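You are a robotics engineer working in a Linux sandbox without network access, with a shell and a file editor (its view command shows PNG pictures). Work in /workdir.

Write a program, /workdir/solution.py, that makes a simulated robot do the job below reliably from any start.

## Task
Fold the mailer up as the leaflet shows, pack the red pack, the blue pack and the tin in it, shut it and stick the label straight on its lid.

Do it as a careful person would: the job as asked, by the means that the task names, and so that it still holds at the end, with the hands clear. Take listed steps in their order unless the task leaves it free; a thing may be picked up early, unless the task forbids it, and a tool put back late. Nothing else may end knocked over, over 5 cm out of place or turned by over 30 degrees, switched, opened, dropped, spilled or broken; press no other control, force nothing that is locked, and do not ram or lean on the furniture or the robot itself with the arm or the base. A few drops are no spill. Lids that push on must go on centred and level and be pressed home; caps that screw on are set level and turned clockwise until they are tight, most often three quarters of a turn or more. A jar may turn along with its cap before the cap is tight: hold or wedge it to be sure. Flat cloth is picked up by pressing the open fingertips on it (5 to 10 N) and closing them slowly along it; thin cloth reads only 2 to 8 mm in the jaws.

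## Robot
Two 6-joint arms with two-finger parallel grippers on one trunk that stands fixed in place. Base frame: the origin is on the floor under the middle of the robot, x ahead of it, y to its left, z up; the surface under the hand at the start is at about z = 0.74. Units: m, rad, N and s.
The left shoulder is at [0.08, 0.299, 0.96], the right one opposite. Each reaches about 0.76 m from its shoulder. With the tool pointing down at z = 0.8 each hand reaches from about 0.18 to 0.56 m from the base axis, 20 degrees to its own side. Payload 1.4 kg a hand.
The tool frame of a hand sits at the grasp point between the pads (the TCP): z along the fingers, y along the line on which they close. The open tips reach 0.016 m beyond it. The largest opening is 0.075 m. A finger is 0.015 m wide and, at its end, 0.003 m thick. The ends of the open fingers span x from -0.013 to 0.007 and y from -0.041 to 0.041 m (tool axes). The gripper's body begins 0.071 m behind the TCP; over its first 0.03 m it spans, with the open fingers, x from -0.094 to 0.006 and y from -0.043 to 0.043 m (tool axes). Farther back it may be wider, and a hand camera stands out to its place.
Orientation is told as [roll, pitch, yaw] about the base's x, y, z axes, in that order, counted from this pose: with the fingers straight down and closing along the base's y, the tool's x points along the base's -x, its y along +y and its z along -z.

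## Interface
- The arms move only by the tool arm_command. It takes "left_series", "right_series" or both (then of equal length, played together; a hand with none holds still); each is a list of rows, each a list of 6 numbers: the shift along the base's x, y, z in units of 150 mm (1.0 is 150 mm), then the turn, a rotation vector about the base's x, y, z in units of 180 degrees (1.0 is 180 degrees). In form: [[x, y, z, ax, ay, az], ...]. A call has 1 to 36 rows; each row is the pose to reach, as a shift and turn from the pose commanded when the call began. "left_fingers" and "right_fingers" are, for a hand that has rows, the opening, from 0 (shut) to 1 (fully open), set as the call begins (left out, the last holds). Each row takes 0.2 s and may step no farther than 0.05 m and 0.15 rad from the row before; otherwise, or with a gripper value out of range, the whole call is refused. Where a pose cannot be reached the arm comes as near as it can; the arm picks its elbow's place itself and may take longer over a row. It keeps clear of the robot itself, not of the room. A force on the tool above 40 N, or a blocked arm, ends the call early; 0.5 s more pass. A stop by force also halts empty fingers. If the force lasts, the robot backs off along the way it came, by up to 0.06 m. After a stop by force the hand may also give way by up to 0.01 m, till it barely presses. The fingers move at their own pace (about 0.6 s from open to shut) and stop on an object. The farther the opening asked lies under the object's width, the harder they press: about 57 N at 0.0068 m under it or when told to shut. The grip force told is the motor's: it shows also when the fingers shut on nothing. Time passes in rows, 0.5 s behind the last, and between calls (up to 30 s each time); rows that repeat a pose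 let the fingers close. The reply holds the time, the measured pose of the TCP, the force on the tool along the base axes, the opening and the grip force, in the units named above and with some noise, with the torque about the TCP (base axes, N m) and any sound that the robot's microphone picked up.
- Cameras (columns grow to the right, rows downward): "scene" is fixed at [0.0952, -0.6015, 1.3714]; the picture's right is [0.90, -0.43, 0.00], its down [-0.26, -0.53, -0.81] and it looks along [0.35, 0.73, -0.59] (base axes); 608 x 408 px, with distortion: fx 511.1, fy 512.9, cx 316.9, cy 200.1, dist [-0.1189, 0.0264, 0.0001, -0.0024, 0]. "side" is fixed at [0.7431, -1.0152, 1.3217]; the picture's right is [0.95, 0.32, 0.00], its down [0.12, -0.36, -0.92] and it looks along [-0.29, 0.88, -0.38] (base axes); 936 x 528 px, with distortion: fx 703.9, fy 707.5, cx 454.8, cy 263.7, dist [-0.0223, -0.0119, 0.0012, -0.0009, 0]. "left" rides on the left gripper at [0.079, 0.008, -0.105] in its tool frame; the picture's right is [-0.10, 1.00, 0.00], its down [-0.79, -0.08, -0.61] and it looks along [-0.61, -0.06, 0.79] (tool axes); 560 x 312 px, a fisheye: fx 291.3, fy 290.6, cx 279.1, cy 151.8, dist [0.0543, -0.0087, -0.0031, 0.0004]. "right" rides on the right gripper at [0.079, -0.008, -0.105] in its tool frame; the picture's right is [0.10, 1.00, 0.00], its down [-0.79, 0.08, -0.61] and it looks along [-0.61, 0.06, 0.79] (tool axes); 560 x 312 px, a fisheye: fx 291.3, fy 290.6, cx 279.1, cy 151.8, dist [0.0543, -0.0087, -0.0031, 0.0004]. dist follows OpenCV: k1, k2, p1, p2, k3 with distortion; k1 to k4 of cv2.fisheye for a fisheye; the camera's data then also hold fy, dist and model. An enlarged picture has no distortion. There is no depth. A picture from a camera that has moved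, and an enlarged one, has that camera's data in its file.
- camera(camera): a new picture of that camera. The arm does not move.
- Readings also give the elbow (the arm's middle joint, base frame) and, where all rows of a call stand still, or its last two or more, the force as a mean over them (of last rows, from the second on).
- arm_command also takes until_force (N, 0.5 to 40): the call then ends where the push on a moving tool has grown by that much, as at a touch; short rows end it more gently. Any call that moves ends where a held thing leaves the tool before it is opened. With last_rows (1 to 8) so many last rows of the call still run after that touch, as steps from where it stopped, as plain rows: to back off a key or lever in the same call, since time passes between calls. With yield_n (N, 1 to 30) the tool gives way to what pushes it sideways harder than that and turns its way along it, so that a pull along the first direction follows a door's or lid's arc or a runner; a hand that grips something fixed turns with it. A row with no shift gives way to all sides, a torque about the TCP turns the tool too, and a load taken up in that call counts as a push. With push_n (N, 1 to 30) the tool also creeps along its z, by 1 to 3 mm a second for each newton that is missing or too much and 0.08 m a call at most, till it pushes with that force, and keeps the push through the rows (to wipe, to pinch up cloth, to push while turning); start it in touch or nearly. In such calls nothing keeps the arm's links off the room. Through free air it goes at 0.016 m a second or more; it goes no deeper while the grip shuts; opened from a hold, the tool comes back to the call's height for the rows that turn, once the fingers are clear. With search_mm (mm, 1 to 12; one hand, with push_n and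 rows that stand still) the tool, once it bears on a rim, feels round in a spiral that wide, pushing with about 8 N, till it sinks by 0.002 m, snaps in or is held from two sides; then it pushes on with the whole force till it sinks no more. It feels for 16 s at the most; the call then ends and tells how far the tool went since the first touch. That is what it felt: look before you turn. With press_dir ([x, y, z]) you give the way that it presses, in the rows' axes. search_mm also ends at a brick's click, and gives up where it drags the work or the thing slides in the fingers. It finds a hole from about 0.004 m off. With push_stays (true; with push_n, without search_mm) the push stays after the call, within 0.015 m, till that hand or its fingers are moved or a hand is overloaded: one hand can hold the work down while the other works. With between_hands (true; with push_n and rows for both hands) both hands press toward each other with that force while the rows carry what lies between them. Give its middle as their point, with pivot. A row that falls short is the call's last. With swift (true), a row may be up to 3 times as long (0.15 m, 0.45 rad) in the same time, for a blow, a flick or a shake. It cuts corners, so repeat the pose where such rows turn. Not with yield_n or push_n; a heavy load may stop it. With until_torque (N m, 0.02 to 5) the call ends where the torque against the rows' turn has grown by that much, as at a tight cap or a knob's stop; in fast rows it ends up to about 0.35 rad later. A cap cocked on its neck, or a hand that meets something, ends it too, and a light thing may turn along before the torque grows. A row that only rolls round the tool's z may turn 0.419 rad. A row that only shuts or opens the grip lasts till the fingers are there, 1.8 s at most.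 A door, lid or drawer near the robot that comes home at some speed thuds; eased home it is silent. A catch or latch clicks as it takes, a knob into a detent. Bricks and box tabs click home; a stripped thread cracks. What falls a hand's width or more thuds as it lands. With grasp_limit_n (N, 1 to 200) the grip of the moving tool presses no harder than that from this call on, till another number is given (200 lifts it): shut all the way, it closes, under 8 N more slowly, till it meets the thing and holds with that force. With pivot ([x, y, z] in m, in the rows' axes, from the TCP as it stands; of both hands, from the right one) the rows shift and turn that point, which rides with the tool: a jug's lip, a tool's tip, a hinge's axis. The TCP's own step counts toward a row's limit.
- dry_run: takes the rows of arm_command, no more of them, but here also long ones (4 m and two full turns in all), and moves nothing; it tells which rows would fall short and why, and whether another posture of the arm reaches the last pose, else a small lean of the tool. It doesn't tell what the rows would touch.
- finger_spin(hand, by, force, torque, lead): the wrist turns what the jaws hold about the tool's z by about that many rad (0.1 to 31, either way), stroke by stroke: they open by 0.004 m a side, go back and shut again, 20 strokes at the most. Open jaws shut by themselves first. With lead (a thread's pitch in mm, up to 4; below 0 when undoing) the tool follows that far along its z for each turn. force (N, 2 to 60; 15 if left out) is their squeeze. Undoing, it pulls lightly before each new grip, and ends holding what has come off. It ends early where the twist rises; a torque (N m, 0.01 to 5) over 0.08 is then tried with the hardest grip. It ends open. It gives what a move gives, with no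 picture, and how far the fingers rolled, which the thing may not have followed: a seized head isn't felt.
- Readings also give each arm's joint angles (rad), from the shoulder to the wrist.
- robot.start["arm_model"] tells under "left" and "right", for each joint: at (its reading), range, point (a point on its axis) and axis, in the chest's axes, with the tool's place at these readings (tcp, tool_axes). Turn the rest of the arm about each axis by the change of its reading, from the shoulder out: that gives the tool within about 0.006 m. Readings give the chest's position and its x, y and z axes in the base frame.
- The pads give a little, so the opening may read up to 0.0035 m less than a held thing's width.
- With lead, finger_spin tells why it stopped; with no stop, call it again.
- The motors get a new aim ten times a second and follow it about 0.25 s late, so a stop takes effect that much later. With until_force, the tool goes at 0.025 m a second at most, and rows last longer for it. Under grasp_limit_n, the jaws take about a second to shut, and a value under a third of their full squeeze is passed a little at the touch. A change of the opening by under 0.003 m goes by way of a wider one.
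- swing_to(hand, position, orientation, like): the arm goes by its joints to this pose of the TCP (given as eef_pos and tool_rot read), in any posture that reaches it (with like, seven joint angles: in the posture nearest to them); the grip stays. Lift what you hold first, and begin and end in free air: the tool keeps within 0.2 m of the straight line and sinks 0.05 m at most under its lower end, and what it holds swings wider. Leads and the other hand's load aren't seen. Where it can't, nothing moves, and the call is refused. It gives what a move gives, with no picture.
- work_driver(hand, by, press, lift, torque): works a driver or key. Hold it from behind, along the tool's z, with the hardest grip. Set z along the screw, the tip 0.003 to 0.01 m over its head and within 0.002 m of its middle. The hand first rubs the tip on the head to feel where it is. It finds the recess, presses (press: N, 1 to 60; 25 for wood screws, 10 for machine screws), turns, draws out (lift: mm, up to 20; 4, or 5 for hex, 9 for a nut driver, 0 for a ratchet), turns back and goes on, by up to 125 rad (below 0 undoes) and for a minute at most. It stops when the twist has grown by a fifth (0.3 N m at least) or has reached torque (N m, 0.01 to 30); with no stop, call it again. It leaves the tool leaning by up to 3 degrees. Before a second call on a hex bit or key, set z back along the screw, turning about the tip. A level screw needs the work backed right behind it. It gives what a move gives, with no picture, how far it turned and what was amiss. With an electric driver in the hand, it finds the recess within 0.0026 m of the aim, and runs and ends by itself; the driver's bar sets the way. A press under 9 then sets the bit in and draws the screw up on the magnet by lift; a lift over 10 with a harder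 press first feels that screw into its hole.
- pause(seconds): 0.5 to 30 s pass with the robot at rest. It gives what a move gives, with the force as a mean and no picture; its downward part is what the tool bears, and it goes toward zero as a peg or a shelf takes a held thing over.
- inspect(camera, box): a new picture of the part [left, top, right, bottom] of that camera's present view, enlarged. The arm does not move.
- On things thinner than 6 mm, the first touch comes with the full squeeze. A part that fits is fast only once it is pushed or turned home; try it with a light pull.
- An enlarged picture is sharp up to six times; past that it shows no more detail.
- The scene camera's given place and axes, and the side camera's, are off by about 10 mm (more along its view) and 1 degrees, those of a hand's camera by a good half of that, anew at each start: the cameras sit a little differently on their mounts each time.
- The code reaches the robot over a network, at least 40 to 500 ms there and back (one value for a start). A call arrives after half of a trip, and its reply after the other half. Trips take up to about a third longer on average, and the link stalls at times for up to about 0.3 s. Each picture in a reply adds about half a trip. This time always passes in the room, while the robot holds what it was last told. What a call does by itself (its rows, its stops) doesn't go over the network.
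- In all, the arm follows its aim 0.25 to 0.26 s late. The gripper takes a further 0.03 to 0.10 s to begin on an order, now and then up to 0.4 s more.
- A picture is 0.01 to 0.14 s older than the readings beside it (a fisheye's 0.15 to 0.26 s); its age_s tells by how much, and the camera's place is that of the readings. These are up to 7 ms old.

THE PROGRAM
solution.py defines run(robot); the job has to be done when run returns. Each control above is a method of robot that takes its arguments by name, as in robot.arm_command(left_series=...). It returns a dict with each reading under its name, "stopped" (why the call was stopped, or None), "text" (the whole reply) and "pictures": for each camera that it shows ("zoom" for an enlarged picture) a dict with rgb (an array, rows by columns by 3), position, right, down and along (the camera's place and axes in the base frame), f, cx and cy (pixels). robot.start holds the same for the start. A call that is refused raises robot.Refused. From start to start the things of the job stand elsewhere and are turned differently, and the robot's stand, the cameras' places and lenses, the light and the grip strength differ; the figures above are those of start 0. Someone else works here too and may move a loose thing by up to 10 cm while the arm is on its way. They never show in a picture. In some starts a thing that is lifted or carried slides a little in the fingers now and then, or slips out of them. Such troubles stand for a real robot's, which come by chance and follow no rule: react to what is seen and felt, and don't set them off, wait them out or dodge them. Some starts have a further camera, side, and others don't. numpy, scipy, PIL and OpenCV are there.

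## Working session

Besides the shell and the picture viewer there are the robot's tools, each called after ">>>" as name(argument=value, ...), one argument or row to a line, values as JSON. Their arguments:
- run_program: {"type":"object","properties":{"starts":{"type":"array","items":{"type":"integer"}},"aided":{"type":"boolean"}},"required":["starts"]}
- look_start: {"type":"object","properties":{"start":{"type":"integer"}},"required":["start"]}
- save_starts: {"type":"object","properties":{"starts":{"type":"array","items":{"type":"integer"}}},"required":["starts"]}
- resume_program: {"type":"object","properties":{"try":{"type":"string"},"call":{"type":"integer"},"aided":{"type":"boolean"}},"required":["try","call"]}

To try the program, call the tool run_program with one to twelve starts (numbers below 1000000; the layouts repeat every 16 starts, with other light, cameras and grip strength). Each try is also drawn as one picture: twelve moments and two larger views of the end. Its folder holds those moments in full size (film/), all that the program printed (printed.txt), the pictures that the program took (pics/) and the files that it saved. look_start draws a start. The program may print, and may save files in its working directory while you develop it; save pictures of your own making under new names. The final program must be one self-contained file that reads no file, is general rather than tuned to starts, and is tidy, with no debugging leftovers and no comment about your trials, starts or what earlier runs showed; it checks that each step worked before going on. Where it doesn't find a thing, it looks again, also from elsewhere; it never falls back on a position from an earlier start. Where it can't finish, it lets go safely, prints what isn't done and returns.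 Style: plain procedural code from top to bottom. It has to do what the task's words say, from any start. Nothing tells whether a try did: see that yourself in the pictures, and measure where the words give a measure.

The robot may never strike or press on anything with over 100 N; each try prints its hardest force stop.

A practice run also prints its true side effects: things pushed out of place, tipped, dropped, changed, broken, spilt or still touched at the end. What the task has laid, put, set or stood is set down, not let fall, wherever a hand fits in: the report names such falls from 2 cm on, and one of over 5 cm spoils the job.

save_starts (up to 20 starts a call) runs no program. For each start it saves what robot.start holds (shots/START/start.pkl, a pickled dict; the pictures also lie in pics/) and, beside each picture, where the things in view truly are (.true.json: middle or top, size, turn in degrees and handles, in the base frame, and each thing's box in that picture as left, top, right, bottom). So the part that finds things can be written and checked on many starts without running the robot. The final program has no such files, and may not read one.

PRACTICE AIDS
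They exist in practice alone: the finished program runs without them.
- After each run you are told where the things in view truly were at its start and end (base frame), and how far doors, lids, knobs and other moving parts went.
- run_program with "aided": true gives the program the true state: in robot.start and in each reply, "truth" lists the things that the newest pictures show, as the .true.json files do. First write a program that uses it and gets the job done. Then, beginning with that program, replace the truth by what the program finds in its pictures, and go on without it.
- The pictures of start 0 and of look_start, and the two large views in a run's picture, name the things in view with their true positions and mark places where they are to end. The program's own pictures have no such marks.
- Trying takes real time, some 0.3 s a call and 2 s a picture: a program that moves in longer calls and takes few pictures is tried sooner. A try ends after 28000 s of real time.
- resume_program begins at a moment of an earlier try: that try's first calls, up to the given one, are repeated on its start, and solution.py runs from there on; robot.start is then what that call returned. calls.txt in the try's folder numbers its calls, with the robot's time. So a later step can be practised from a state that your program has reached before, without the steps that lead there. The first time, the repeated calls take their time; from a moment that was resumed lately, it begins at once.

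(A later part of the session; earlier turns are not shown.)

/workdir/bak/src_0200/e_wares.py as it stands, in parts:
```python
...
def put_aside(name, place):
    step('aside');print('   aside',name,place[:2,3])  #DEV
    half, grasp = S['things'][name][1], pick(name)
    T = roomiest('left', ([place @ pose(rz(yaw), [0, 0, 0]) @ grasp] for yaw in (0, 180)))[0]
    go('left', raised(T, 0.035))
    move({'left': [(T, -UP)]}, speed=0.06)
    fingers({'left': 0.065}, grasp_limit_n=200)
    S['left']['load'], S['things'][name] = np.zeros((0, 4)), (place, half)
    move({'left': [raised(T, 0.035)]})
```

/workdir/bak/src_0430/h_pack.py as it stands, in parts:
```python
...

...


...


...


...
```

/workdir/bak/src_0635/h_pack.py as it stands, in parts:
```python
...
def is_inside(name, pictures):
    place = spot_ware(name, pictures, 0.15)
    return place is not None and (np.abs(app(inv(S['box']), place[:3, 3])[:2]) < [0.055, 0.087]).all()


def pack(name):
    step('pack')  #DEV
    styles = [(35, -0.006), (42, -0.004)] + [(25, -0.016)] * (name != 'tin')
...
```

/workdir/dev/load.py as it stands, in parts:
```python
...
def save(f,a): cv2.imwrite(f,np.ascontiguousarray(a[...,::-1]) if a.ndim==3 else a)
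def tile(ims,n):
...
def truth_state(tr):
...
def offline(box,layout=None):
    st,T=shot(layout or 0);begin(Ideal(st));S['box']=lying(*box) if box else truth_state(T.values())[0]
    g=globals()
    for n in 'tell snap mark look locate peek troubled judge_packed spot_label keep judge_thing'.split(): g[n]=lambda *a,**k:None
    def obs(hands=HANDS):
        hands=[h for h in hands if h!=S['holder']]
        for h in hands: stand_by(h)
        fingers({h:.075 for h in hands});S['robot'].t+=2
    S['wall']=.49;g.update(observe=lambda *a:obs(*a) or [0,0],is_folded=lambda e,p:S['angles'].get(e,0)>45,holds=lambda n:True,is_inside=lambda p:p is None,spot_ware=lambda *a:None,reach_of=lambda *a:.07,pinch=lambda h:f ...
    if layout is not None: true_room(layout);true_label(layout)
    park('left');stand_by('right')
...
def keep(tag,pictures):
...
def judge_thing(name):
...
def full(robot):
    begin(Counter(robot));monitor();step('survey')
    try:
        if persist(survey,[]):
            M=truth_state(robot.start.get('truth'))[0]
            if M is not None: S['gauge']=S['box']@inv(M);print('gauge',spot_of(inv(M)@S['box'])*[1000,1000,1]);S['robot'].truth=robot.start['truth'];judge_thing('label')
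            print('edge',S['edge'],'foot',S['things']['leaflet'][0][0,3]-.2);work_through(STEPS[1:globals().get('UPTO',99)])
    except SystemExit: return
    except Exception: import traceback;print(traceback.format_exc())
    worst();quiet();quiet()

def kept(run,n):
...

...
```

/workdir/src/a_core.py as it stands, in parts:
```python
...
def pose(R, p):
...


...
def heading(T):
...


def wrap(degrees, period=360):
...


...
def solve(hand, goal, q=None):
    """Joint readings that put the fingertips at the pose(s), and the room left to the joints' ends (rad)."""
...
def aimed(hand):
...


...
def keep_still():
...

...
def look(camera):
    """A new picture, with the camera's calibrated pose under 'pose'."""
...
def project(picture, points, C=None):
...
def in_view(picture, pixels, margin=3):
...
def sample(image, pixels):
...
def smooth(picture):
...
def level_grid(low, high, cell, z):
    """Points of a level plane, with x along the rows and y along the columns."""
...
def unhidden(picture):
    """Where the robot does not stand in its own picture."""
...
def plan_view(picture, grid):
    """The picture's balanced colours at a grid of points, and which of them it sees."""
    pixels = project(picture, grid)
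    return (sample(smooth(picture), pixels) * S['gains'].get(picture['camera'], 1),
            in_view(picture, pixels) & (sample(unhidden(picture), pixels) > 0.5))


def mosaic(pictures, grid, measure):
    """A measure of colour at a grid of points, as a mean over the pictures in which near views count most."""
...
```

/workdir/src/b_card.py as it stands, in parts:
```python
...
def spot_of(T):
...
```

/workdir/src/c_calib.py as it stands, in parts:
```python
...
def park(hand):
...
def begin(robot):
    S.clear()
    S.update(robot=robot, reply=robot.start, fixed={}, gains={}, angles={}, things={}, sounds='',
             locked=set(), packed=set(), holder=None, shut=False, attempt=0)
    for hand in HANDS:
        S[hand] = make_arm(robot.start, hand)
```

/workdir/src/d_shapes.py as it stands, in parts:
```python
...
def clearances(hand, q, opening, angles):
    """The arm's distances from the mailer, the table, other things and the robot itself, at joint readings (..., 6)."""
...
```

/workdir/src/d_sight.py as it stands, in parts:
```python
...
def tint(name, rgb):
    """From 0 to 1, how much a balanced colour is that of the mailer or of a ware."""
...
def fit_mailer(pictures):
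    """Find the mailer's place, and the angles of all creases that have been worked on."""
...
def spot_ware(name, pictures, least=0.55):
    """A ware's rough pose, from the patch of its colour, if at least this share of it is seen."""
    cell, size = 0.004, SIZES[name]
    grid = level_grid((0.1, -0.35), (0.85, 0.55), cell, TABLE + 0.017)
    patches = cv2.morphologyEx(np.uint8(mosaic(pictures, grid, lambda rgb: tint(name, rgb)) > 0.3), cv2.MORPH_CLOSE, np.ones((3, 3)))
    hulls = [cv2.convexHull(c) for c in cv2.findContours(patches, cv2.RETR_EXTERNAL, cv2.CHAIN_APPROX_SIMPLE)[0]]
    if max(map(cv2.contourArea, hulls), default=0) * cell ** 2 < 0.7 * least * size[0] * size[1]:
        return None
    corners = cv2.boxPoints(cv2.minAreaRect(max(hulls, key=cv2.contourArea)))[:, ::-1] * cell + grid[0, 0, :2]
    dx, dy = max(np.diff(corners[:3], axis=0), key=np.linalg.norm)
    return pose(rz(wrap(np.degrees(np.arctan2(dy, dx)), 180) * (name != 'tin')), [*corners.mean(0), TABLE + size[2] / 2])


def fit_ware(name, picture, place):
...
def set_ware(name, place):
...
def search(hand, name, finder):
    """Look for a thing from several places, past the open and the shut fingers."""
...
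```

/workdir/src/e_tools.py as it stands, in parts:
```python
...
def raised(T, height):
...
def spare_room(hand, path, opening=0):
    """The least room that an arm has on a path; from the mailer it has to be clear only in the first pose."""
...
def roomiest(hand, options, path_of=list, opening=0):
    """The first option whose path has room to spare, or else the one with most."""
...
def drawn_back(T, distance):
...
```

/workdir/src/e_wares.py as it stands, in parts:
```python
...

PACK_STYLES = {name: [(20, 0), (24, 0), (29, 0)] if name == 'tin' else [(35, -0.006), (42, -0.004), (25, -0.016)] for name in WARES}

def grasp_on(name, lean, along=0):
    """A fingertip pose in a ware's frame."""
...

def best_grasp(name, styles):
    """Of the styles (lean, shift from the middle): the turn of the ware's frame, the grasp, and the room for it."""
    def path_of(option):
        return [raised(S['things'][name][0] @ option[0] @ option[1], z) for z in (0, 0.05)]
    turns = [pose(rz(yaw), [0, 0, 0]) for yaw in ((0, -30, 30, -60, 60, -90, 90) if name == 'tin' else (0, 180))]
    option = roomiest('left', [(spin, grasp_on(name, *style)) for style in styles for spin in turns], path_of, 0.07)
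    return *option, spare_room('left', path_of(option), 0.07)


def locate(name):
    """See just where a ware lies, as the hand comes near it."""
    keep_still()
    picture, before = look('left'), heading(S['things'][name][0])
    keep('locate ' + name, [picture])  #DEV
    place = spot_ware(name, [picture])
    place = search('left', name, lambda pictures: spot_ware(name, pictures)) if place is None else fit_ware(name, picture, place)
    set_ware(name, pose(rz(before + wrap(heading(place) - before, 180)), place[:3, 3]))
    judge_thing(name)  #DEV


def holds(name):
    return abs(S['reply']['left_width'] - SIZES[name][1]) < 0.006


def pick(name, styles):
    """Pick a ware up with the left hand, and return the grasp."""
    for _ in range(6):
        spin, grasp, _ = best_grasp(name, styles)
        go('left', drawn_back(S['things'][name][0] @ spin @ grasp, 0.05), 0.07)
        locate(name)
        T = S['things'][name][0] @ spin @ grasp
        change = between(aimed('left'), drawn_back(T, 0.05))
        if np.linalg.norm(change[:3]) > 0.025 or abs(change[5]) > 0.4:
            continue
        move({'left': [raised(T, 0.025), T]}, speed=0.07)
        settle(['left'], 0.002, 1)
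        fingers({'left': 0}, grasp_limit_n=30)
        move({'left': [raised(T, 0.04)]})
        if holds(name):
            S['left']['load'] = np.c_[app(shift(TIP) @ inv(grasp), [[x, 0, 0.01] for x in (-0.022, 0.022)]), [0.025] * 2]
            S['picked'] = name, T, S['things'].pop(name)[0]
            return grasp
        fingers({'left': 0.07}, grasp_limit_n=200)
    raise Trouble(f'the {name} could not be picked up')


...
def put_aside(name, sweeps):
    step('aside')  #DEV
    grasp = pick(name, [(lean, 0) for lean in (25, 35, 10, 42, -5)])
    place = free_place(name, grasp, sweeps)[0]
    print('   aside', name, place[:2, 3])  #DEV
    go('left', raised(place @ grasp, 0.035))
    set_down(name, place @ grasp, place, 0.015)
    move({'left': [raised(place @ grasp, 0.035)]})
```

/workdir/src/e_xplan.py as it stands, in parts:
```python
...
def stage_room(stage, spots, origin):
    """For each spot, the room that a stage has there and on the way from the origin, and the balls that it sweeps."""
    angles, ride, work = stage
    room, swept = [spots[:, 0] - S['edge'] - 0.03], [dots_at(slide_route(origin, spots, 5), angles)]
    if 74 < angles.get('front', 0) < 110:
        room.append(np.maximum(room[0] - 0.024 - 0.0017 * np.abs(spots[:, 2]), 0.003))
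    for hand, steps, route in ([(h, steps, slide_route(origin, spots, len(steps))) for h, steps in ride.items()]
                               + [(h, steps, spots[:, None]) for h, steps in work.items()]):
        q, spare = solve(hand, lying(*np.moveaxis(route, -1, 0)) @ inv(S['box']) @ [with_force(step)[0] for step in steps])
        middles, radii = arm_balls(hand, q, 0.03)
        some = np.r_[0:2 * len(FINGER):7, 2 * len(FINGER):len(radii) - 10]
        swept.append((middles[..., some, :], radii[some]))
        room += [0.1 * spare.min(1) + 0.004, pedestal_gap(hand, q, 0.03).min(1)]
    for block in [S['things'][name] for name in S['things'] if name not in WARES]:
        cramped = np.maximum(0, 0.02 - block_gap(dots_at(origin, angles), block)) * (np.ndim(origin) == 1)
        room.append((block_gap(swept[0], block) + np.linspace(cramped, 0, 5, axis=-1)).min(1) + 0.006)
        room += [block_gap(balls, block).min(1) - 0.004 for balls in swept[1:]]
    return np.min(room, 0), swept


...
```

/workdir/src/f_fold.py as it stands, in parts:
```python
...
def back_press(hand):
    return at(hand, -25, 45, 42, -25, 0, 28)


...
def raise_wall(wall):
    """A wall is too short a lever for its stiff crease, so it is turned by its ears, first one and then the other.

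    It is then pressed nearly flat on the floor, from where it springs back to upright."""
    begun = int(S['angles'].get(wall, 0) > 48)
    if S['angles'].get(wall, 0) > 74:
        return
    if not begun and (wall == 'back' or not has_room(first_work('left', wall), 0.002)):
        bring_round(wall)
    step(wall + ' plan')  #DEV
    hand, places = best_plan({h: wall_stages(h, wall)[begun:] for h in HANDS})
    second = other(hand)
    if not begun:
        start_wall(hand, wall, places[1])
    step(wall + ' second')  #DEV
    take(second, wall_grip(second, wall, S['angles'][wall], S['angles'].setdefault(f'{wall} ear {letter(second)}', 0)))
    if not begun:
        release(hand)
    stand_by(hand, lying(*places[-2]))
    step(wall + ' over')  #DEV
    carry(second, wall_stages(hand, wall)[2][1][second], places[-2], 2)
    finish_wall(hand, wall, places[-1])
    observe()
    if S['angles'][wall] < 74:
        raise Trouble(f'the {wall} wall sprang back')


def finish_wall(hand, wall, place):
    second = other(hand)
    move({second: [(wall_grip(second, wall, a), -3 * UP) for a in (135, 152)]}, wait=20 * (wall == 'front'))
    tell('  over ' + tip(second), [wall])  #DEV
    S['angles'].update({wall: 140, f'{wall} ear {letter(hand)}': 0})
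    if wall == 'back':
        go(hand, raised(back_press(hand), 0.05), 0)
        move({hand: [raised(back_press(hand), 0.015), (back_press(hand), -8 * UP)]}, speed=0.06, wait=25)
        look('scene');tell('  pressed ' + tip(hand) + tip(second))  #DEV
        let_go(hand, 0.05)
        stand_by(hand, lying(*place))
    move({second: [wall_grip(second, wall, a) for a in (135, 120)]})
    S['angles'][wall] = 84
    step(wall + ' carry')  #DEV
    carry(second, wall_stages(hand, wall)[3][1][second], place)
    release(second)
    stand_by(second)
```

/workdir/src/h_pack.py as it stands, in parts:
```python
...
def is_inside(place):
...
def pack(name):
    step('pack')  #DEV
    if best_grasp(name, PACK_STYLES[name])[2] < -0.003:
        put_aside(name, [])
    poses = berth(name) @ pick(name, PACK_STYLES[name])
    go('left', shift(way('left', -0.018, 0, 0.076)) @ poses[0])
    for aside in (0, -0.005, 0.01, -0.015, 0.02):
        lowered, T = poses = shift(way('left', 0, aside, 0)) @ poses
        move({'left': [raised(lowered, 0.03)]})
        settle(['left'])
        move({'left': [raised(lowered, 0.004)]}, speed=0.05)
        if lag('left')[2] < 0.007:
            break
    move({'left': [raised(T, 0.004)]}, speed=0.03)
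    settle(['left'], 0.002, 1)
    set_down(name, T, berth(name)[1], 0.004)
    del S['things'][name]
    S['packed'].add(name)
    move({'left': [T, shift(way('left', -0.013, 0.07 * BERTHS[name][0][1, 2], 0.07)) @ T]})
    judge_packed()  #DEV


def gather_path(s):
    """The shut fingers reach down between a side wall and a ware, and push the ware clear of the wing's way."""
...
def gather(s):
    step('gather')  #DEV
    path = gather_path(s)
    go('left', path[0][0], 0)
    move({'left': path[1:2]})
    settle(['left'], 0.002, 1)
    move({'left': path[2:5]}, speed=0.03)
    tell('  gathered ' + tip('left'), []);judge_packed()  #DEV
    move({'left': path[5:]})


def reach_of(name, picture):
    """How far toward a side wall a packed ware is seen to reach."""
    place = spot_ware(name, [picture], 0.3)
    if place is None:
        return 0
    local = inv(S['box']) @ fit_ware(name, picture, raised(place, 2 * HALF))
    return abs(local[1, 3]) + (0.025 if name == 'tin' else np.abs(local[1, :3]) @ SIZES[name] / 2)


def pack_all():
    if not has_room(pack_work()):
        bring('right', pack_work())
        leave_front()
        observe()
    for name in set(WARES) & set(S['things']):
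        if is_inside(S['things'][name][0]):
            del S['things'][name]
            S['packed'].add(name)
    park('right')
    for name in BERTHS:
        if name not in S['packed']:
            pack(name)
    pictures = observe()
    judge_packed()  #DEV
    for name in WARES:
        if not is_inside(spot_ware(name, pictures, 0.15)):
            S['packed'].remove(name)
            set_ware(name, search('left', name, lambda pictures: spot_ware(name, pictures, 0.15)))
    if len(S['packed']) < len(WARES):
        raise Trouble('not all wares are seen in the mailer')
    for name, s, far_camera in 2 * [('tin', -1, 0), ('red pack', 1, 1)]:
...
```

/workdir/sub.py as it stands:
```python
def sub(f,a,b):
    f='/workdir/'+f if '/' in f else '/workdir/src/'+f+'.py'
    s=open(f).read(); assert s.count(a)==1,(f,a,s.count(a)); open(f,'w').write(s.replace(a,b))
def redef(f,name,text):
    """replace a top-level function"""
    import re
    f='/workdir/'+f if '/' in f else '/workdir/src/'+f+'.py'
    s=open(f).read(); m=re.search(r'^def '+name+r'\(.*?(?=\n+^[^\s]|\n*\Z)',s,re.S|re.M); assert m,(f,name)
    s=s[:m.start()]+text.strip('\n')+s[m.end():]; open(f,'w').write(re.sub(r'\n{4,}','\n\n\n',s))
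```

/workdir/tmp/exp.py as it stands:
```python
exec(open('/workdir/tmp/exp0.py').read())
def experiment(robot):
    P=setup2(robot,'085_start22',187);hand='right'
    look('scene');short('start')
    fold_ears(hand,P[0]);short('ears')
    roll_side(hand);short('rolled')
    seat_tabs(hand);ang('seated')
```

```bash
cd /workdir && cat > tmp/w.py <<'EOF'
exec(open('/workdir/dev/load.py').read())
ims=[]
for run,name,k in(('089_start33','tin',2),('089_start18','red pack',5),('089_start21','red pack',2)):
    c=0
    for f in sorted(glob.glob(f'runs/{run}/kept_*.pkl')):
        n=int(f[-7:-4])
        if n<238 or pickle.load(open(f,'rb'))[0]!='locate '+name: continue
        P=kept(run,n);c+=1
        if c>k: break
        p=spot_ware(name,P);T={t['name']:t for t in S['robot'].truth}
        print(run,n,'before',spot_of(S['things'][name][0])*[1000,1000,1],'spot',None if p is None else spot_of(p)*[1000,1000,1],'fit',None if p is None else spot_of(fit_ware(name,P[0],p))*[1000,1000,1],T[name]['centre'] if name in T else None,T[name]['yaw'] if name in T else '','aim',aimed('left')[:3,3]*1000,aimed('left')[:3,2])
        ims.append(cv2.resize(P[0]['rgb'],None,fx=.75,fy=.75))
save('tmp/a.jpg',tile(ims,3))
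EOF
python3 tmp/w.py; sed -n '335,352p' runs/089_start33/calls.txt | tr '\n' ';'
```

```text
089_start33 327 before [230. 232.   0.] spot None fit None [0.229, 0.23, 0.75] -37.0 aim [230.04 249.13 798.48] [ 0.   -0.34 -0.94]
089_start33 334 before [228. 232.   0.] spot None fit None [0.229, 0.23, 0.75] -37.0 aim [228.04 249.13 798.48] [ 0.   -0.34 -0.94]
089_start18 242 before [273.31 310.54  78.69] spot [264.72 325.04  36.87] fit [265.12 329.24  36.45] [0.272, 0.331, 0.751] -143.0 aim [266.38 276.57 792.42] [ 0.11  0.56 -0.82]
089_start18 246 before [265.12 329.24  36.45] spot [273.76 334.32  36.87] fit [291.56 346.94  39.03] [0.272, 0.331, 0.751] -143.0 aim [235.09 307.19 796.74] [ 0.34  0.25 -0.91]
089_start18 250 before [291.56 346.94  39.03] spot [263.36 327.52  36.87] fit [261.99 326.61  36.41] [0.272, 0.331, 0.751] -143.0 aim [262.55 323.55 796.73] [ 0.33  0.27 -0.91]
089_start18 254 before [261.99 326.61  36.41] spot [286. 338. -90.] fit [286. 338. -90.] [0.272, 0.331, 0.751] -143.0 aim [231.95 304.58 796.74] [ 0.34  0.25 -0.91]
089_start18 258 before [286. 338.  90.] spot [266.08 326.56  36.87] fit [263.9  329.57  36.03] [0.272, 0.331, 0.751] -143.0 aim [285.86 303.34 792.42] [-0.    0.57 -0.82]
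089_start21 277 before [258.86 338.33  59.74] spot [256.11 343.35  54.46] fit [258.72 345.67  54.6 ] [0.257, 0.352, 0.751] 55.0 aim [240.25 306.25 796.84] [ 0.21  0.37 -0.91]
089_start21 288 before [258.72 345.67  54.6 ] spot [256.73 342.62  54.46] fit [258.52 345.21  54.12] [0.257, 0.352, 0.751] 55.0 aim [237.31 315.4  796.84] [ 0.25  0.34 -0.91]
335 746.0 s arm_command;336 748.0 s arm_command;337 748.5 s camera;338 749.2 s camera;339 753.5 s arm_command;340 755.0 s pause;341 755.5 s camera;342 759.6 s arm_command;343 761.6 s arm_command;344 762.2 s camera;345 762.9 s camera;346 767.3 s arm_command;347 768.7 s pause;348 769.3 s camera;349 773.3 s arm_command;350 775.3 s arm_command;351 775.8 s camera;352 776.6 s camera;
```

View /workdir/tmp/a.jpg

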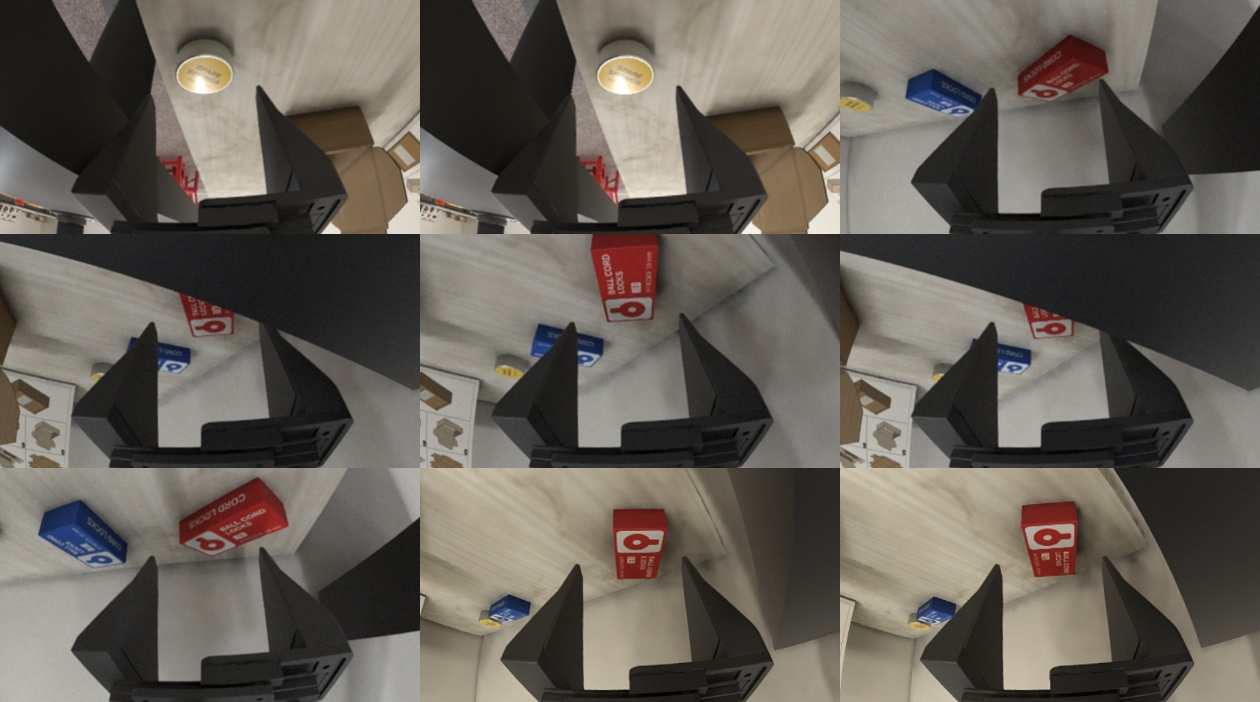

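```bash
cd /workdir && cat > tmp/w.py <<'EOF'
exec(open('/workdir/dev/load.py').read())
P=kept('089_start33',327);p=P[0]
g=level_grid((.214,.217),(.242,.245),.002,.761);rgb=plan_view(p,g)[0].reshape(-1,3);r,gg,b=np.log(rgb+8).T
print('tin g-b',np.percentile(gg-b,[10,30,50,70,90]),'r-g',np.percentile(r-gg,[10,30,50,70,90]))
P=kept('089_start31',372)
for p in P[:2]:
    g=app(S['box'],level_grid((-.055,-.09),(-.04,.09),.002,.01));rgb=plan_view(p,g)[0].reshape(-1,3);r,gg,b=np.log(rgb+8).T
    print('card g-b',np.percentile(gg-b,[10,50,90,99]),'r-g',np.percentile(r-gg,[1,10,50,90]),'d',np.percentile(2*gg-b-r,[10,50,90,99]))
kept('089_start21',288);name='red pack';T0=S['things'][name][0]
for yaw in(0,180):
  for lean in(-30,-18,-5,10,25,35):
    out=[]
    for tilt in(-12,0,12):
      for along in(0,.02):
        T=T0@pose(rz(yaw)@rx(tilt),[0,0,0])@grasp_on(name,lean,along);q,r=solve('left',[T,raised(T,.05),drawn_back(T,.05)]);c=clearances('left',q,.07,S['angles'])
        out.append('(j%3.0f p%3.0f t%3.0f)'%(100*r.min(),1000*c['pedestal'].min(),1000*c['things'].min()))
    print(yaw,lean,*out)
print(np.degrees(S['left']['offset']),S['wall'])
EOF
python3 tmp/w.py
```

```text
tin g-b [0.1  0.21 0.25 0.32 0.44] r-g [0.07 0.12 0.14 0.16 0.18]
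card g-b [0.31 0.34 0.4  0.48] r-g [0.21 0.22 0.25 0.29] d [0.07 0.1  0.14 0.19]
card g-b [0.28 0.35 0.41 0.44] r-g [0.08 0.21 0.24 0.32] d [-0.06  0.11  0.15  0.18]
0 -30 (j 49 p 47 t-140) (j 43 p 58 t-157) (j 42 p 69 t-112) (j 36 p 81 t-130) (j 31 p 73 t-90) (j 26 p 84 t-107)
0 -18 (j 71 p 28 t-112) (j 67 p 39 t-130) (j 62 p 54 t-79) (j 58 p 65 t-97) (j 49 p 73 t-47) (j 45 p 84 t-64)
0 -5 (j 57 p  8 t-73) (j 65 p 19 t-91) (j 68 p 32 t-35) (j 75 p 43 t-53) (j 67 p 55 t-18) (j 65 p 67 t-34)
0 10 (j 33 p -8 t-20) (j 40 p  3 t-36) (j 46 p 12 t -8) (j 52 p 23 t-24) (j 61 p 31 t  3) (j 67 p 43 t-13)
0 25 (j 11 p-37 t  1) (j 16 p-26 t-16) (j 26 p-15 t 13) (j 31 p -4 t -4) (j 44 p  7 t 11) (j 48 p 18 t  9)
0 35 (j -2 p-44 t 12) (j  3 p-33 t -1) (j 16 p-28 t 13) (j 19 p-16 t 11) (j 34 p-11 t 11) (j 37 p  1 t 11)
180 -30 (j 28 p-28 t 12) (j 30 p-40 t 12) (j 10 p-44 t 13) (j 12 p-55 t 13) (j -7 p-57 t 12) (j -6 p-68 t 12)
180 -18 (j 14 p-13 t 12) (j 25 p-24 t 12) (j  7 p-31 t 13) (j 13 p-42 t 13) (j -3 p-49 t 11) (j -5 p-60 t 11)
180 -5 (j -2 p  1 t 12) (j  7 p-10 t 12) (j-13 p-14 t  7) (j -3 p-25 t 13) (j-29 p-37 t-13) (j-17 p-42 t  4)
180 10 (j-19 p 20 t -8) (j-12 p  8 t  8) (j-61 p  1 t-32) (j-29 p-11 t-12) (j-106 p-16 t-62) (j-93 p-27 t-44)
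180 25 (j-61 p 39 t-48) (j-52 p 27 t-28) (j-101 p 19 t-74) (j-92 p  7 t-56) (j-147 p  2 t-95) (j-140 p-10 t-78)
180 35 (j-81 p 53 t-74) (j-74 p 41 t-55) (j-122 p 34 t-95) (j-116 p 22 t-77) (j-169 p 17 t-110) (j-164 p  4 t-94)
[ 0.54 -0.37 -0.19 -1.59  0.41  0.34] 0.43200000000000005
```

```bash
cd /workdir && grep -B6 -A3 "missed the card" runs/089_start31/printed.txt | sed "s/  */ /g; s/'//g" | cut -c1-200; grep -n "def park" -A5 src/*.py; grep -n "def survey" -A45 src/c_calib.py | tail -32; cat > tmp/s.py <<'EOF'
from sub import *
redef('e_wares','best_grasp','''def best_grasp(name, styles):
    """Of the styles (lean, shift from the middle): the turn of the ware's frame, the grasp, and the room for it."""
    def path_of(option):
        T = S['things'][name][0] @ option[0] @ option[1]
        return [T, raised(T, 0.05), drawn_back(T, 0.05)]
    options = [(pose(rz(yaw) @ rx(tilt), [0, 0, 0.0003 * abs(tilt)]), grasp_on(name, *style)) for tilt in (0, 12, -12)
               for style in styles for yaw in ((0, -30, 30, -60, 60, -90, 90) if name == 'tin' else (0, 180))]
    option = roomiest('left', options, path_of, 0.07)
    return *option, spare_room('left', path_of(option), 0.07)
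''')
redef('e_wares','locate','''def locate(name):
    """See just where a ware lies, as the hand comes near it. If it is gone or glare hides it, look from elsewhere."""
    def sighted(pictures):
        keep('locate ' + name, pictures)  #DEV
        rough = spot_ware(name, pictures)
        return None if rough is None else fit_ware(name, pictures[0], rough)
    keep_still()
    here, before, near = aimed('left'), heading(S['things'][name][0]), sighted([look('left')])
    place = search('left', name, sighted) if near is None else near
    set_ware(name, pose(rz(before + wrap(heading(place) - before, 180)), place[:3, 3]))
    judge_thing(name)  #DEV
    if near is None:
        go('left', here, 0.07)
''')
sub('e_wares','''def pick(name, styles):
    """Pick a ware up with the left hand, and return the grasp."""
    for _ in range(6):
        spin, grasp, _ = best_grasp(name, styles)
''','''def pick(name, styles=ANY_STYLES):
    """Pick a ware up with the left hand, and return the grasp. One that lies too cramped for the styles is moved first."""
    for attempt in range(7):
        spin, grasp, room = best_grasp(name, styles)
        if room < -0.002 and styles is not ANY_STYLES and attempt < 3:
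            put_aside(name, [])
            continue
''')
sub('e_wares','''        if np.linalg.norm(change[:3]) > 0.025 or abs(change[5]) > 0.4:
            continue
''','''        cramped = spare_room('left', [T], 0.07) < min(room, 0) - 0.002
        if np.linalg.norm(change[:3]) > 0.025 or abs(change[5]) > 0.4 or (cramped and attempt < 4):
            continue
''')
sub('e_wares',"pick(name, [(lean, 0) for lean in (25, 35, 10, 42, -5)])","pick(name)")
sub('e_wares',"PACK_STYLES = ","ANY_STYLES = [(lean, along) for along in (0, 0.02, -0.02) for lean in (25, 35, 10, 42, -5)]\nPACK_STYLES = ")
sub('h_pack','''    if best_grasp(name, PACK_STYLES[name])[2] < -0.003:
        put_aside(name, [])
''','')
redef('h_pack','reach_of','''def reach_of(name, picture):
    """How far toward a side wall a packed ware's top is seen to reach."""
    grid = level_grid((-0.05, -0.09), (0.055, 0.09), 0.001, HALF + SIZES[name][2])
    shown = np.uint8(mosaic([picture], app(S['box'], grid), lambda rgb: tint(name, rgb)) > 0.5)
    return np.abs(grid[..., 1] * cv2.morphologyEx(shown, cv2.MORPH_OPEN, np.ones((4, 4)))).max() + 0.004 * (name == 'tin')
''')
sub('h_pack',"""    path = gather_path(s)
    go(""","""    path = gather_path(s)
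    park('right')
    go(""")
sub('h_pack','''        if not is_inside(spot_ware(name, pictures, 0.15)):
            S['packed'].remove(name)
            set_ware(name, search('left', name, lambda pictures: spot_ware(name, pictures, 0.15)))
''','''        place = spot_ware(name, pictures, 0.15)
        place = place if is_inside(place) else search('left', name, lambda views: spot_ware(name, views, 0.15))
        if not is_inside(place):
            S['packed'].remove(name)
            set_ware(name, place)
''')
sub('d_sight',"level_grid((0.1, -0.35), (0.85, 0.55), cell","level_grid((S['edge'] - 0.02, -0.35), (0.85, 0.55), cell")
sub('c_calib',"things={}, sounds=''","things={}, edge=0.17, sounds=''")
sub('a_core','''    pixels = project(picture, grid)
    return (sample(smooth(picture), pixels) * S['gains'].get(picture['camera'], 1),
            in_view(picture, pixels) & (sample(unhidden(picture), pixels) > 0.5))
''','''    pixels, eye = project(picture, grid), picture['pose'][:3, 3]
    rim = PEDESTAL[0][:3, 3] + PEDESTAL[1] + 0.004 - eye
    past_pedestal = (rim[0] < 0) | ((grid - eye) @ [-rim[2], 0, rim[0]] > 0)
    return (sample(smooth(picture), pixels) * S['gains'].get(picture['camera'], 1),
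            in_view(picture, pixels) & (sample(unhidden(picture), pixels) > 0.5) & past_pedestal)
''')
sub('f_fold',"at(hand, -25, 45, 42, -25, 0, 28)","at(hand, -25, 45, 46, -25, 0, 28)")
sub('f_fold',"(back_press(hand), -8 * UP)","(back_press(hand), -5 * UP)")
sub('f_fold',"""    if S['angles'].get(wall, 0) > 74:
        return""","""    if S['angles'].get(wall, 0) > 72:
        return""")
sub('f_fold',"if S['angles'][wall] < 74:","if S['angles'][wall] < 72:")
sub('e_xplan',"if 74 < angles","if 72 < angles")
EOF
PYTHONPATH=. python3 tmp/s.py; sed -i "s/^    begin(Counter(robot));monitor();step('survey')/    begin(Counter(robot));monitor();step('survey');globals()['show_fit']=lambda *a:None/" dev/load.py
cat > tmp/w.py <<'EOF'
exec(open('/workdir/dev/load.py').read())
for run,ns in(('089_start31',(372,381,390)),('089_start40',(344,353,371))):
  for n in ns:
    P=kept(run,n);fit_mailer(P);M=truth_state(S['robot'].truth)[0];T={t['name']:t for t in S['robot'].truth}
    for w,c in(('red pack',1),('tin',0)):
        l=inv(M)@pose(rz(T[w]['yaw']),T[w]['centre'])
        print(w,round(1000*(abs(l[1,3])+(.025 if w=='tin' else np.abs(l[1,:3])@SIZES[w]/2))),round(1000*reach_of(w,P[c])),end=' | ')
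    print()
for run,n in(('089_start18',246),('089_start18',254),('089_start21',288)):
    name='red pack';P=kept(run,n);p=spot_ware(name,P);print(None if p is None else spot_of(fit_ware(name,P[0],p))*[1000,1000,1]);t=time.time()
    print([round(best_grasp(name,s)[2]*1000) for s in(PACK_STYLES[name],ANY_STYLES)],time.time()-t)
EOF
python3 tmp/w.py; sed -n 150,165p src/c_calib.py
```

```text
MARK raise_wall_back call 160 t=306.6 real=366
 plan front plan left 15 [39 0 -4] [33 5 12] [33 5 12] [33 5 6]
 hold r at [-21.9 -75.3 4.9] aim [-20. -75. 4.] F [-1. -6. 17.] box d(-9 -1 0.6) z741 tilt 0 {}
 engaged 0.3 l at [-81.6 145.1 0.9] aim [-78. 146. 0.] F [-0. 8. 3.] box d(-9 -1 0.3) z741 tilt 0 {}
 pried box d(-12 -0 2.2) z741 tilt 0 {front ear R: 1, back ear R: -3, top R: 1, inner R: 1, back: 84}
 pinch front first 0.0
Trouble: the left hand missed the card
 at front first call 176 l at [-88.7 110.6 16.6] aim [-85. 111. 19.] F [0. 1. 1.] r at [-21.6 -75.1 4.6] aim [-20. -75. 4.] F [-2. -2. 16.]
 box d(-12 -0 2.2) z741 tilt 0 {front ear R: 1, back ear R: -3, top R: 1, inner R: 1, back: 84}
OBS 187 front first err [ 0.4 1.4 -0.6] 0.98 backER=-4/-3 back=88/85 backEL=-3/nan frontEL=2/0
src/c_calib.py:11:def park(hand):
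src/c_calib.py-12-    go(hand, pose(rz(-20 * side_of(hand)) @ DOWN, [0.3, 0.33 * side_of(hand), 0.96]))
src/c_calib.py-13-
src/c_calib.py-14-
src/c_calib.py-15-def find_blank():
src/c_calib.py-16-    """The blank's rough pose from any other camera, where the scene camera does not show it."""
124-    keep('survey', pictures + [scene])  #DEV
125-    learn(pictures, scene)
126-
127-
128-def learn(pictures, scene):
129-    fit_arms()
130-    for picture in pictures:
131-        hand = picture['camera']
132-        picture['pose'] = tip_pose(S[hand], picture['joints'][hand]) @ S[hand]['mount']
133-    scene['pose'] = S['fixed']['scene'] = sight_blank(scene, S['box'], (18, 8, 4, 2))[0]
134-    pictures, inside = pictures + [scene], app(S['box'], RIM - 0.012 * RIM_NORMAL)[None]
135-    for camera in ('scene', *HANDS):
136-        views = [plan_view(picture, inside) for picture in pictures if picture['camera'] == camera]
137-        S['gains'][camera] = CARD / np.median(np.concatenate([rgb[seen] for rgb, seen in views]), 0)
138-    del S['things']['unknown']
139-    spot_wares(pictures)
140-    label = spot_label(pictures)
141-    set_label(search('right', 'label', spot_label) if label is None else label)
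142-    map_table(pictures, scene)
143-
144-
145-def find_wares():
146-    go('left', pose(DOWN, [0.37, 0.28, TABLE + 0.2]), 0.075)
147-    keep_still()
148-    pictures = [look('left')]
149-    fingers({'left': 0})
150-    pictures.append(look('left'))
151-    keep('wares', pictures)  #DEV
152-    find_wall(pictures[-1])
153-    spot_wares(pictures)
154-    for name in set(WARES) - set(S['things']):
155-        set_ware(name, search('left', name, lambda pictures: spot_ware(name, pictures)))
red pack 77 81 | tin 67 76 | 
red pack 67 72 | tin 69 76 | 
red pack 65 71 | tin 71 78 | 
red pack 77 79 | tin 76 85 | 
red pack 77 79 | tin 70 79 | 
red pack 66 70 | tin 69 79 | 
None
   roomiest pack left -29
[-29, 9] 0.9636492729187012
None
   roomiest pack left -33
[-33, 10] 0.9284799098968506
[258.52 345.21  54.12]
   roomiest pack left -2
[-2, 9] 1.1593046188354492
    pictures.append(look('left'))
    keep('wares', pictures)  #DEV
    find_wall(pictures[-1])
    spot_wares(pictures)
    for name in set(WARES) - set(S['things']):
        set_ware(name, search('left', name, lambda pictures: spot_ware(name, pictures)))


def begin(robot):
    S.clear()
    S.update(robot=robot, reply=robot.start, fixed={}, gains={}, angles={}, things={}, edge=0.17, sounds='',
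             locked=set(), packed=set(), holder=None, shut=False, attempt=0)
    for hand in HANDS:
        S[hand] = make_arm(robot.start, hand)
```

```bash
cd /workdir && grep -n "reach_of" -r src && sed -n 1,400p src/h_pack.py
```

```text
src/h_pack.py:58:def reach_of(name, picture):
src/h_pack.py:89:        print('   reach', name, round(1000 * reach_of(name, pictures[far_camera]), 1))  #DEV
src/h_pack.py:90:        if reach_of(name, pictures[far_camera]) > 0.077:
# ---------------------------------------------------------------- packing

BERTHS = {'red pack': (rx(10), 8, 46, 46), 'blue pack': (np.eye(3), 8, -10, -1), 'tin': (ry(-10) @ rz(-90), 3, -55, -44)}


def berth(name):
    """A ware's pose as it is lowered, and as it is set down beside the last; it tips so that the hand clears the card."""
    R, u, *places = BERTHS[name]
    return np.array([S['box'] @ pose(R, [u / 1000, v / 1000, HALF + np.abs(R[2]) @ SIZES[name] / 2]) for v in places])


def pack_work():
    return {'left': [berth(name)[0] @ grasp_on(name, *PACK_STYLES[name][1]) for name in WARES] + [gather_path(s)[2] for s in (1, -1)]}


def is_inside(place):
    return place is not None and (np.abs(app(inv(S['box']), place[:3, 3])[:2]) < [0.055, 0.087]).all()


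def pack(name):
    step('pack')  #DEV
    poses = berth(name) @ pick(name, PACK_STYLES[name])
    go('left', shift(way('left', -0.018, 0, 0.076)) @ poses[0])
    for aside in (0, -0.005, 0.01, -0.015, 0.02):
        lowered, T = poses = shift(way('left', 0, aside, 0)) @ poses
        move({'left': [raised(lowered, 0.03)]})
        settle(['left'])
        move({'left': [raised(lowered, 0.004)]}, speed=0.05)
        if lag('left')[2] < 0.007:
            break
    move({'left': [raised(T, 0.004)]}, speed=0.03)
    settle(['left'], 0.002, 1)
    set_down(name, T, berth(name)[1], 0.004)
    del S['things'][name]
    S['packed'].add(name)
    move({'left': [T, shift(way('left', -0.013, 0.07 * BERTHS[name][0][1, 2], 0.07)) @ T]})
    judge_packed()  #DEV


def gather_path(s):
    """The shut fingers reach down between a side wall and a ware, and push the ware clear of the wing's way."""
    return [(at('left', 9, s * v, w, 0, -40, -20 * s), way('left', 0, -s * force, 0))
            for v, w, force in ((70, 65, 0), (84, 32, 0), (85, 20, 0), (73, 20, 0.6), (73, 20, 0.6), (79, 24, 0), (70, 65, 0))]


def gather(s):
    step('gather')  #DEV
    path = gather_path(s)
    park('right')
    go('left', path[0][0], 0)
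    move({'left': path[1:2]})
    settle(['left'], 0.002, 1)
    move({'left': path[2:5]}, speed=0.03)
    tell('  gathered ' + tip('left'), []);judge_packed()  #DEV
    move({'left': path[5:]})


def reach_of(name, picture):
    """How far toward a side wall a packed ware's top is seen to reach."""
    grid = level_grid((-0.05, -0.09), (0.055, 0.09), 0.001, HALF + SIZES[name][2])
    shown = np.uint8(mosaic([picture], app(S['box'], grid), lambda rgb: tint(name, rgb)) > 0.5)
    return np.abs(grid[..., 1] * cv2.morphologyEx(shown, cv2.MORPH_OPEN, np.ones((4, 4)))).max() + 0.004 * (name == 'tin')


def pack_all():
    if not has_room(pack_work()):
        bring('right', pack_work())
        leave_front()
        observe()
    for name in set(WARES) & set(S['things']):
        if is_inside(S['things'][name][0]):
            del S['things'][name]
            S['packed'].add(name)
    park('right')
    for name in BERTHS:
        if name not in S['packed']:
            pack(name)
    pictures = observe()
    judge_packed()  #DEV
    for name in WARES:
        place = spot_ware(name, pictures, 0.15)
        place = place if is_inside(place) else search('left', name, lambda views: spot_ware(name, views, 0.15))
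        if not is_inside(place):
            S['packed'].remove(name)
            set_ware(name, place)
    if len(S['packed']) < len(WARES):
        raise Trouble('not all wares are seen in the mailer')
    for name, s, far_camera in 2 * [('tin', -1, 0), ('red pack', 1, 1)]:
        print('   reach', name, round(1000 * reach_of(name, pictures[far_camera]), 1))  #DEV
        if reach_of(name, pictures[far_camera]) > 0.077:
            gather(s)
            pictures = observe()
```

```bash
cd /workdir && PYTHONPATH=. python3 - <<'E'
from sub import *
sub('h_pack',".max() + 0.004 * (name == 'tin')",".max()")
sub('h_pack',"> 0.077:","> 0.079:")
sub('h_pack',"(rx(10), 8, 46, 46), 'blue pack': (np.eye(3), 8, -10, -1)","(rx(10), 8, 45, 44), 'blue pack': (np.eye(3), 8, -12, -3)")
E
(./off 3 > /tmp/off3.txt 2>&1 & ./off 5 > /tmp/off5.txt 2>&1; wait); tail -n 8 /tmp/off3.txt /tmp/off5.txt
```

```text
==> /tmp/off3.txt <==

L 3; round L 26 [28.4 4.8 -17. ] [31. 12.5 6. ]; aside red pack [0.56 .41]; back L 17 [31 12 6] [31 12 0] [33 12 6] [39 10 -6]; front L 18 [39 10 -6] [39 10 12] [39 10 6] [39 10 6]; side L 19 [39 10 6] [41 12 -6]; side R 18 [41 12 -6] [39 7 6]; roomiest pack L 0; reach tin 70.0; reach red pack 70.0; reach tin 70.0; reach red pack 70.0; wing R 20 [39 7 6] [39 7 6]; roomiest wing R -13; wing L 7 [39 7 6] [39 -3 12]; roomiest label R -13; tight: pack l/room=0 tuck l/pedestal=-3 label r/pedestal=-5 label r/room=2 label r/feeder=-9; sim 672 cpu 34;
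==> /tmp/off5.txt <==

L 5; round R 33 [36.8 -3.9 -16. ] [39. -0. .]; aside blue pack [0.59 .35]; back R 19 [39 0 0] [39 0 6] [39 0 6] [41 0 0]; front L 18 [41 0 0] [39 2 6] [39 5 6] [39 5 0]; side L 19 [39 5 0] [39 10 -6]; side R 18 [39 10 -6] [39 2 -6]; roomiest pack L -6; aside red pack [0.49 .35]; reach tin 70.0; reach red pack 70.0; reach tin 70.0; reach red pack 70.0; wing R 20 [39 2 -6] [39 2 -6]; roomiest wing R -2; wing L 7 [39 2 -6] [39 -3 12]; roomiest label R -2; tight: side roll r/room=1 wing r/room=1 tuck l/pedestal=-2 label r/feeder=-4 stick r/room=0; sim 688 cpu 47;
```

```bash
cd /workdir && ./devsol 5 && head -c 600 solution.py; free -m
```

```text
LIMIT=2700
exec(open('/workdir/dev/load.py').read())
MAXT=5
def run(robot):
    if robot.start['time']>1:
        watchdog(400)
        for f in sorted(glob.glob('/workdir/src/[a-z]_*.py')): exec(compile(open(f).read(),f,'exec'),globals())
        exec(open('/workdir/tmp/exp.py').read(),globals())
        try: experiment(robot)
        except Exception: import traceback;print(traceback.format_exc())
        quiet();quiet()
    else: batch(robot)
               total        used        free      shared  buff/cache   available
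Mem:            3984         334        3243          13         639        3649
Swap:              0           0           0
```

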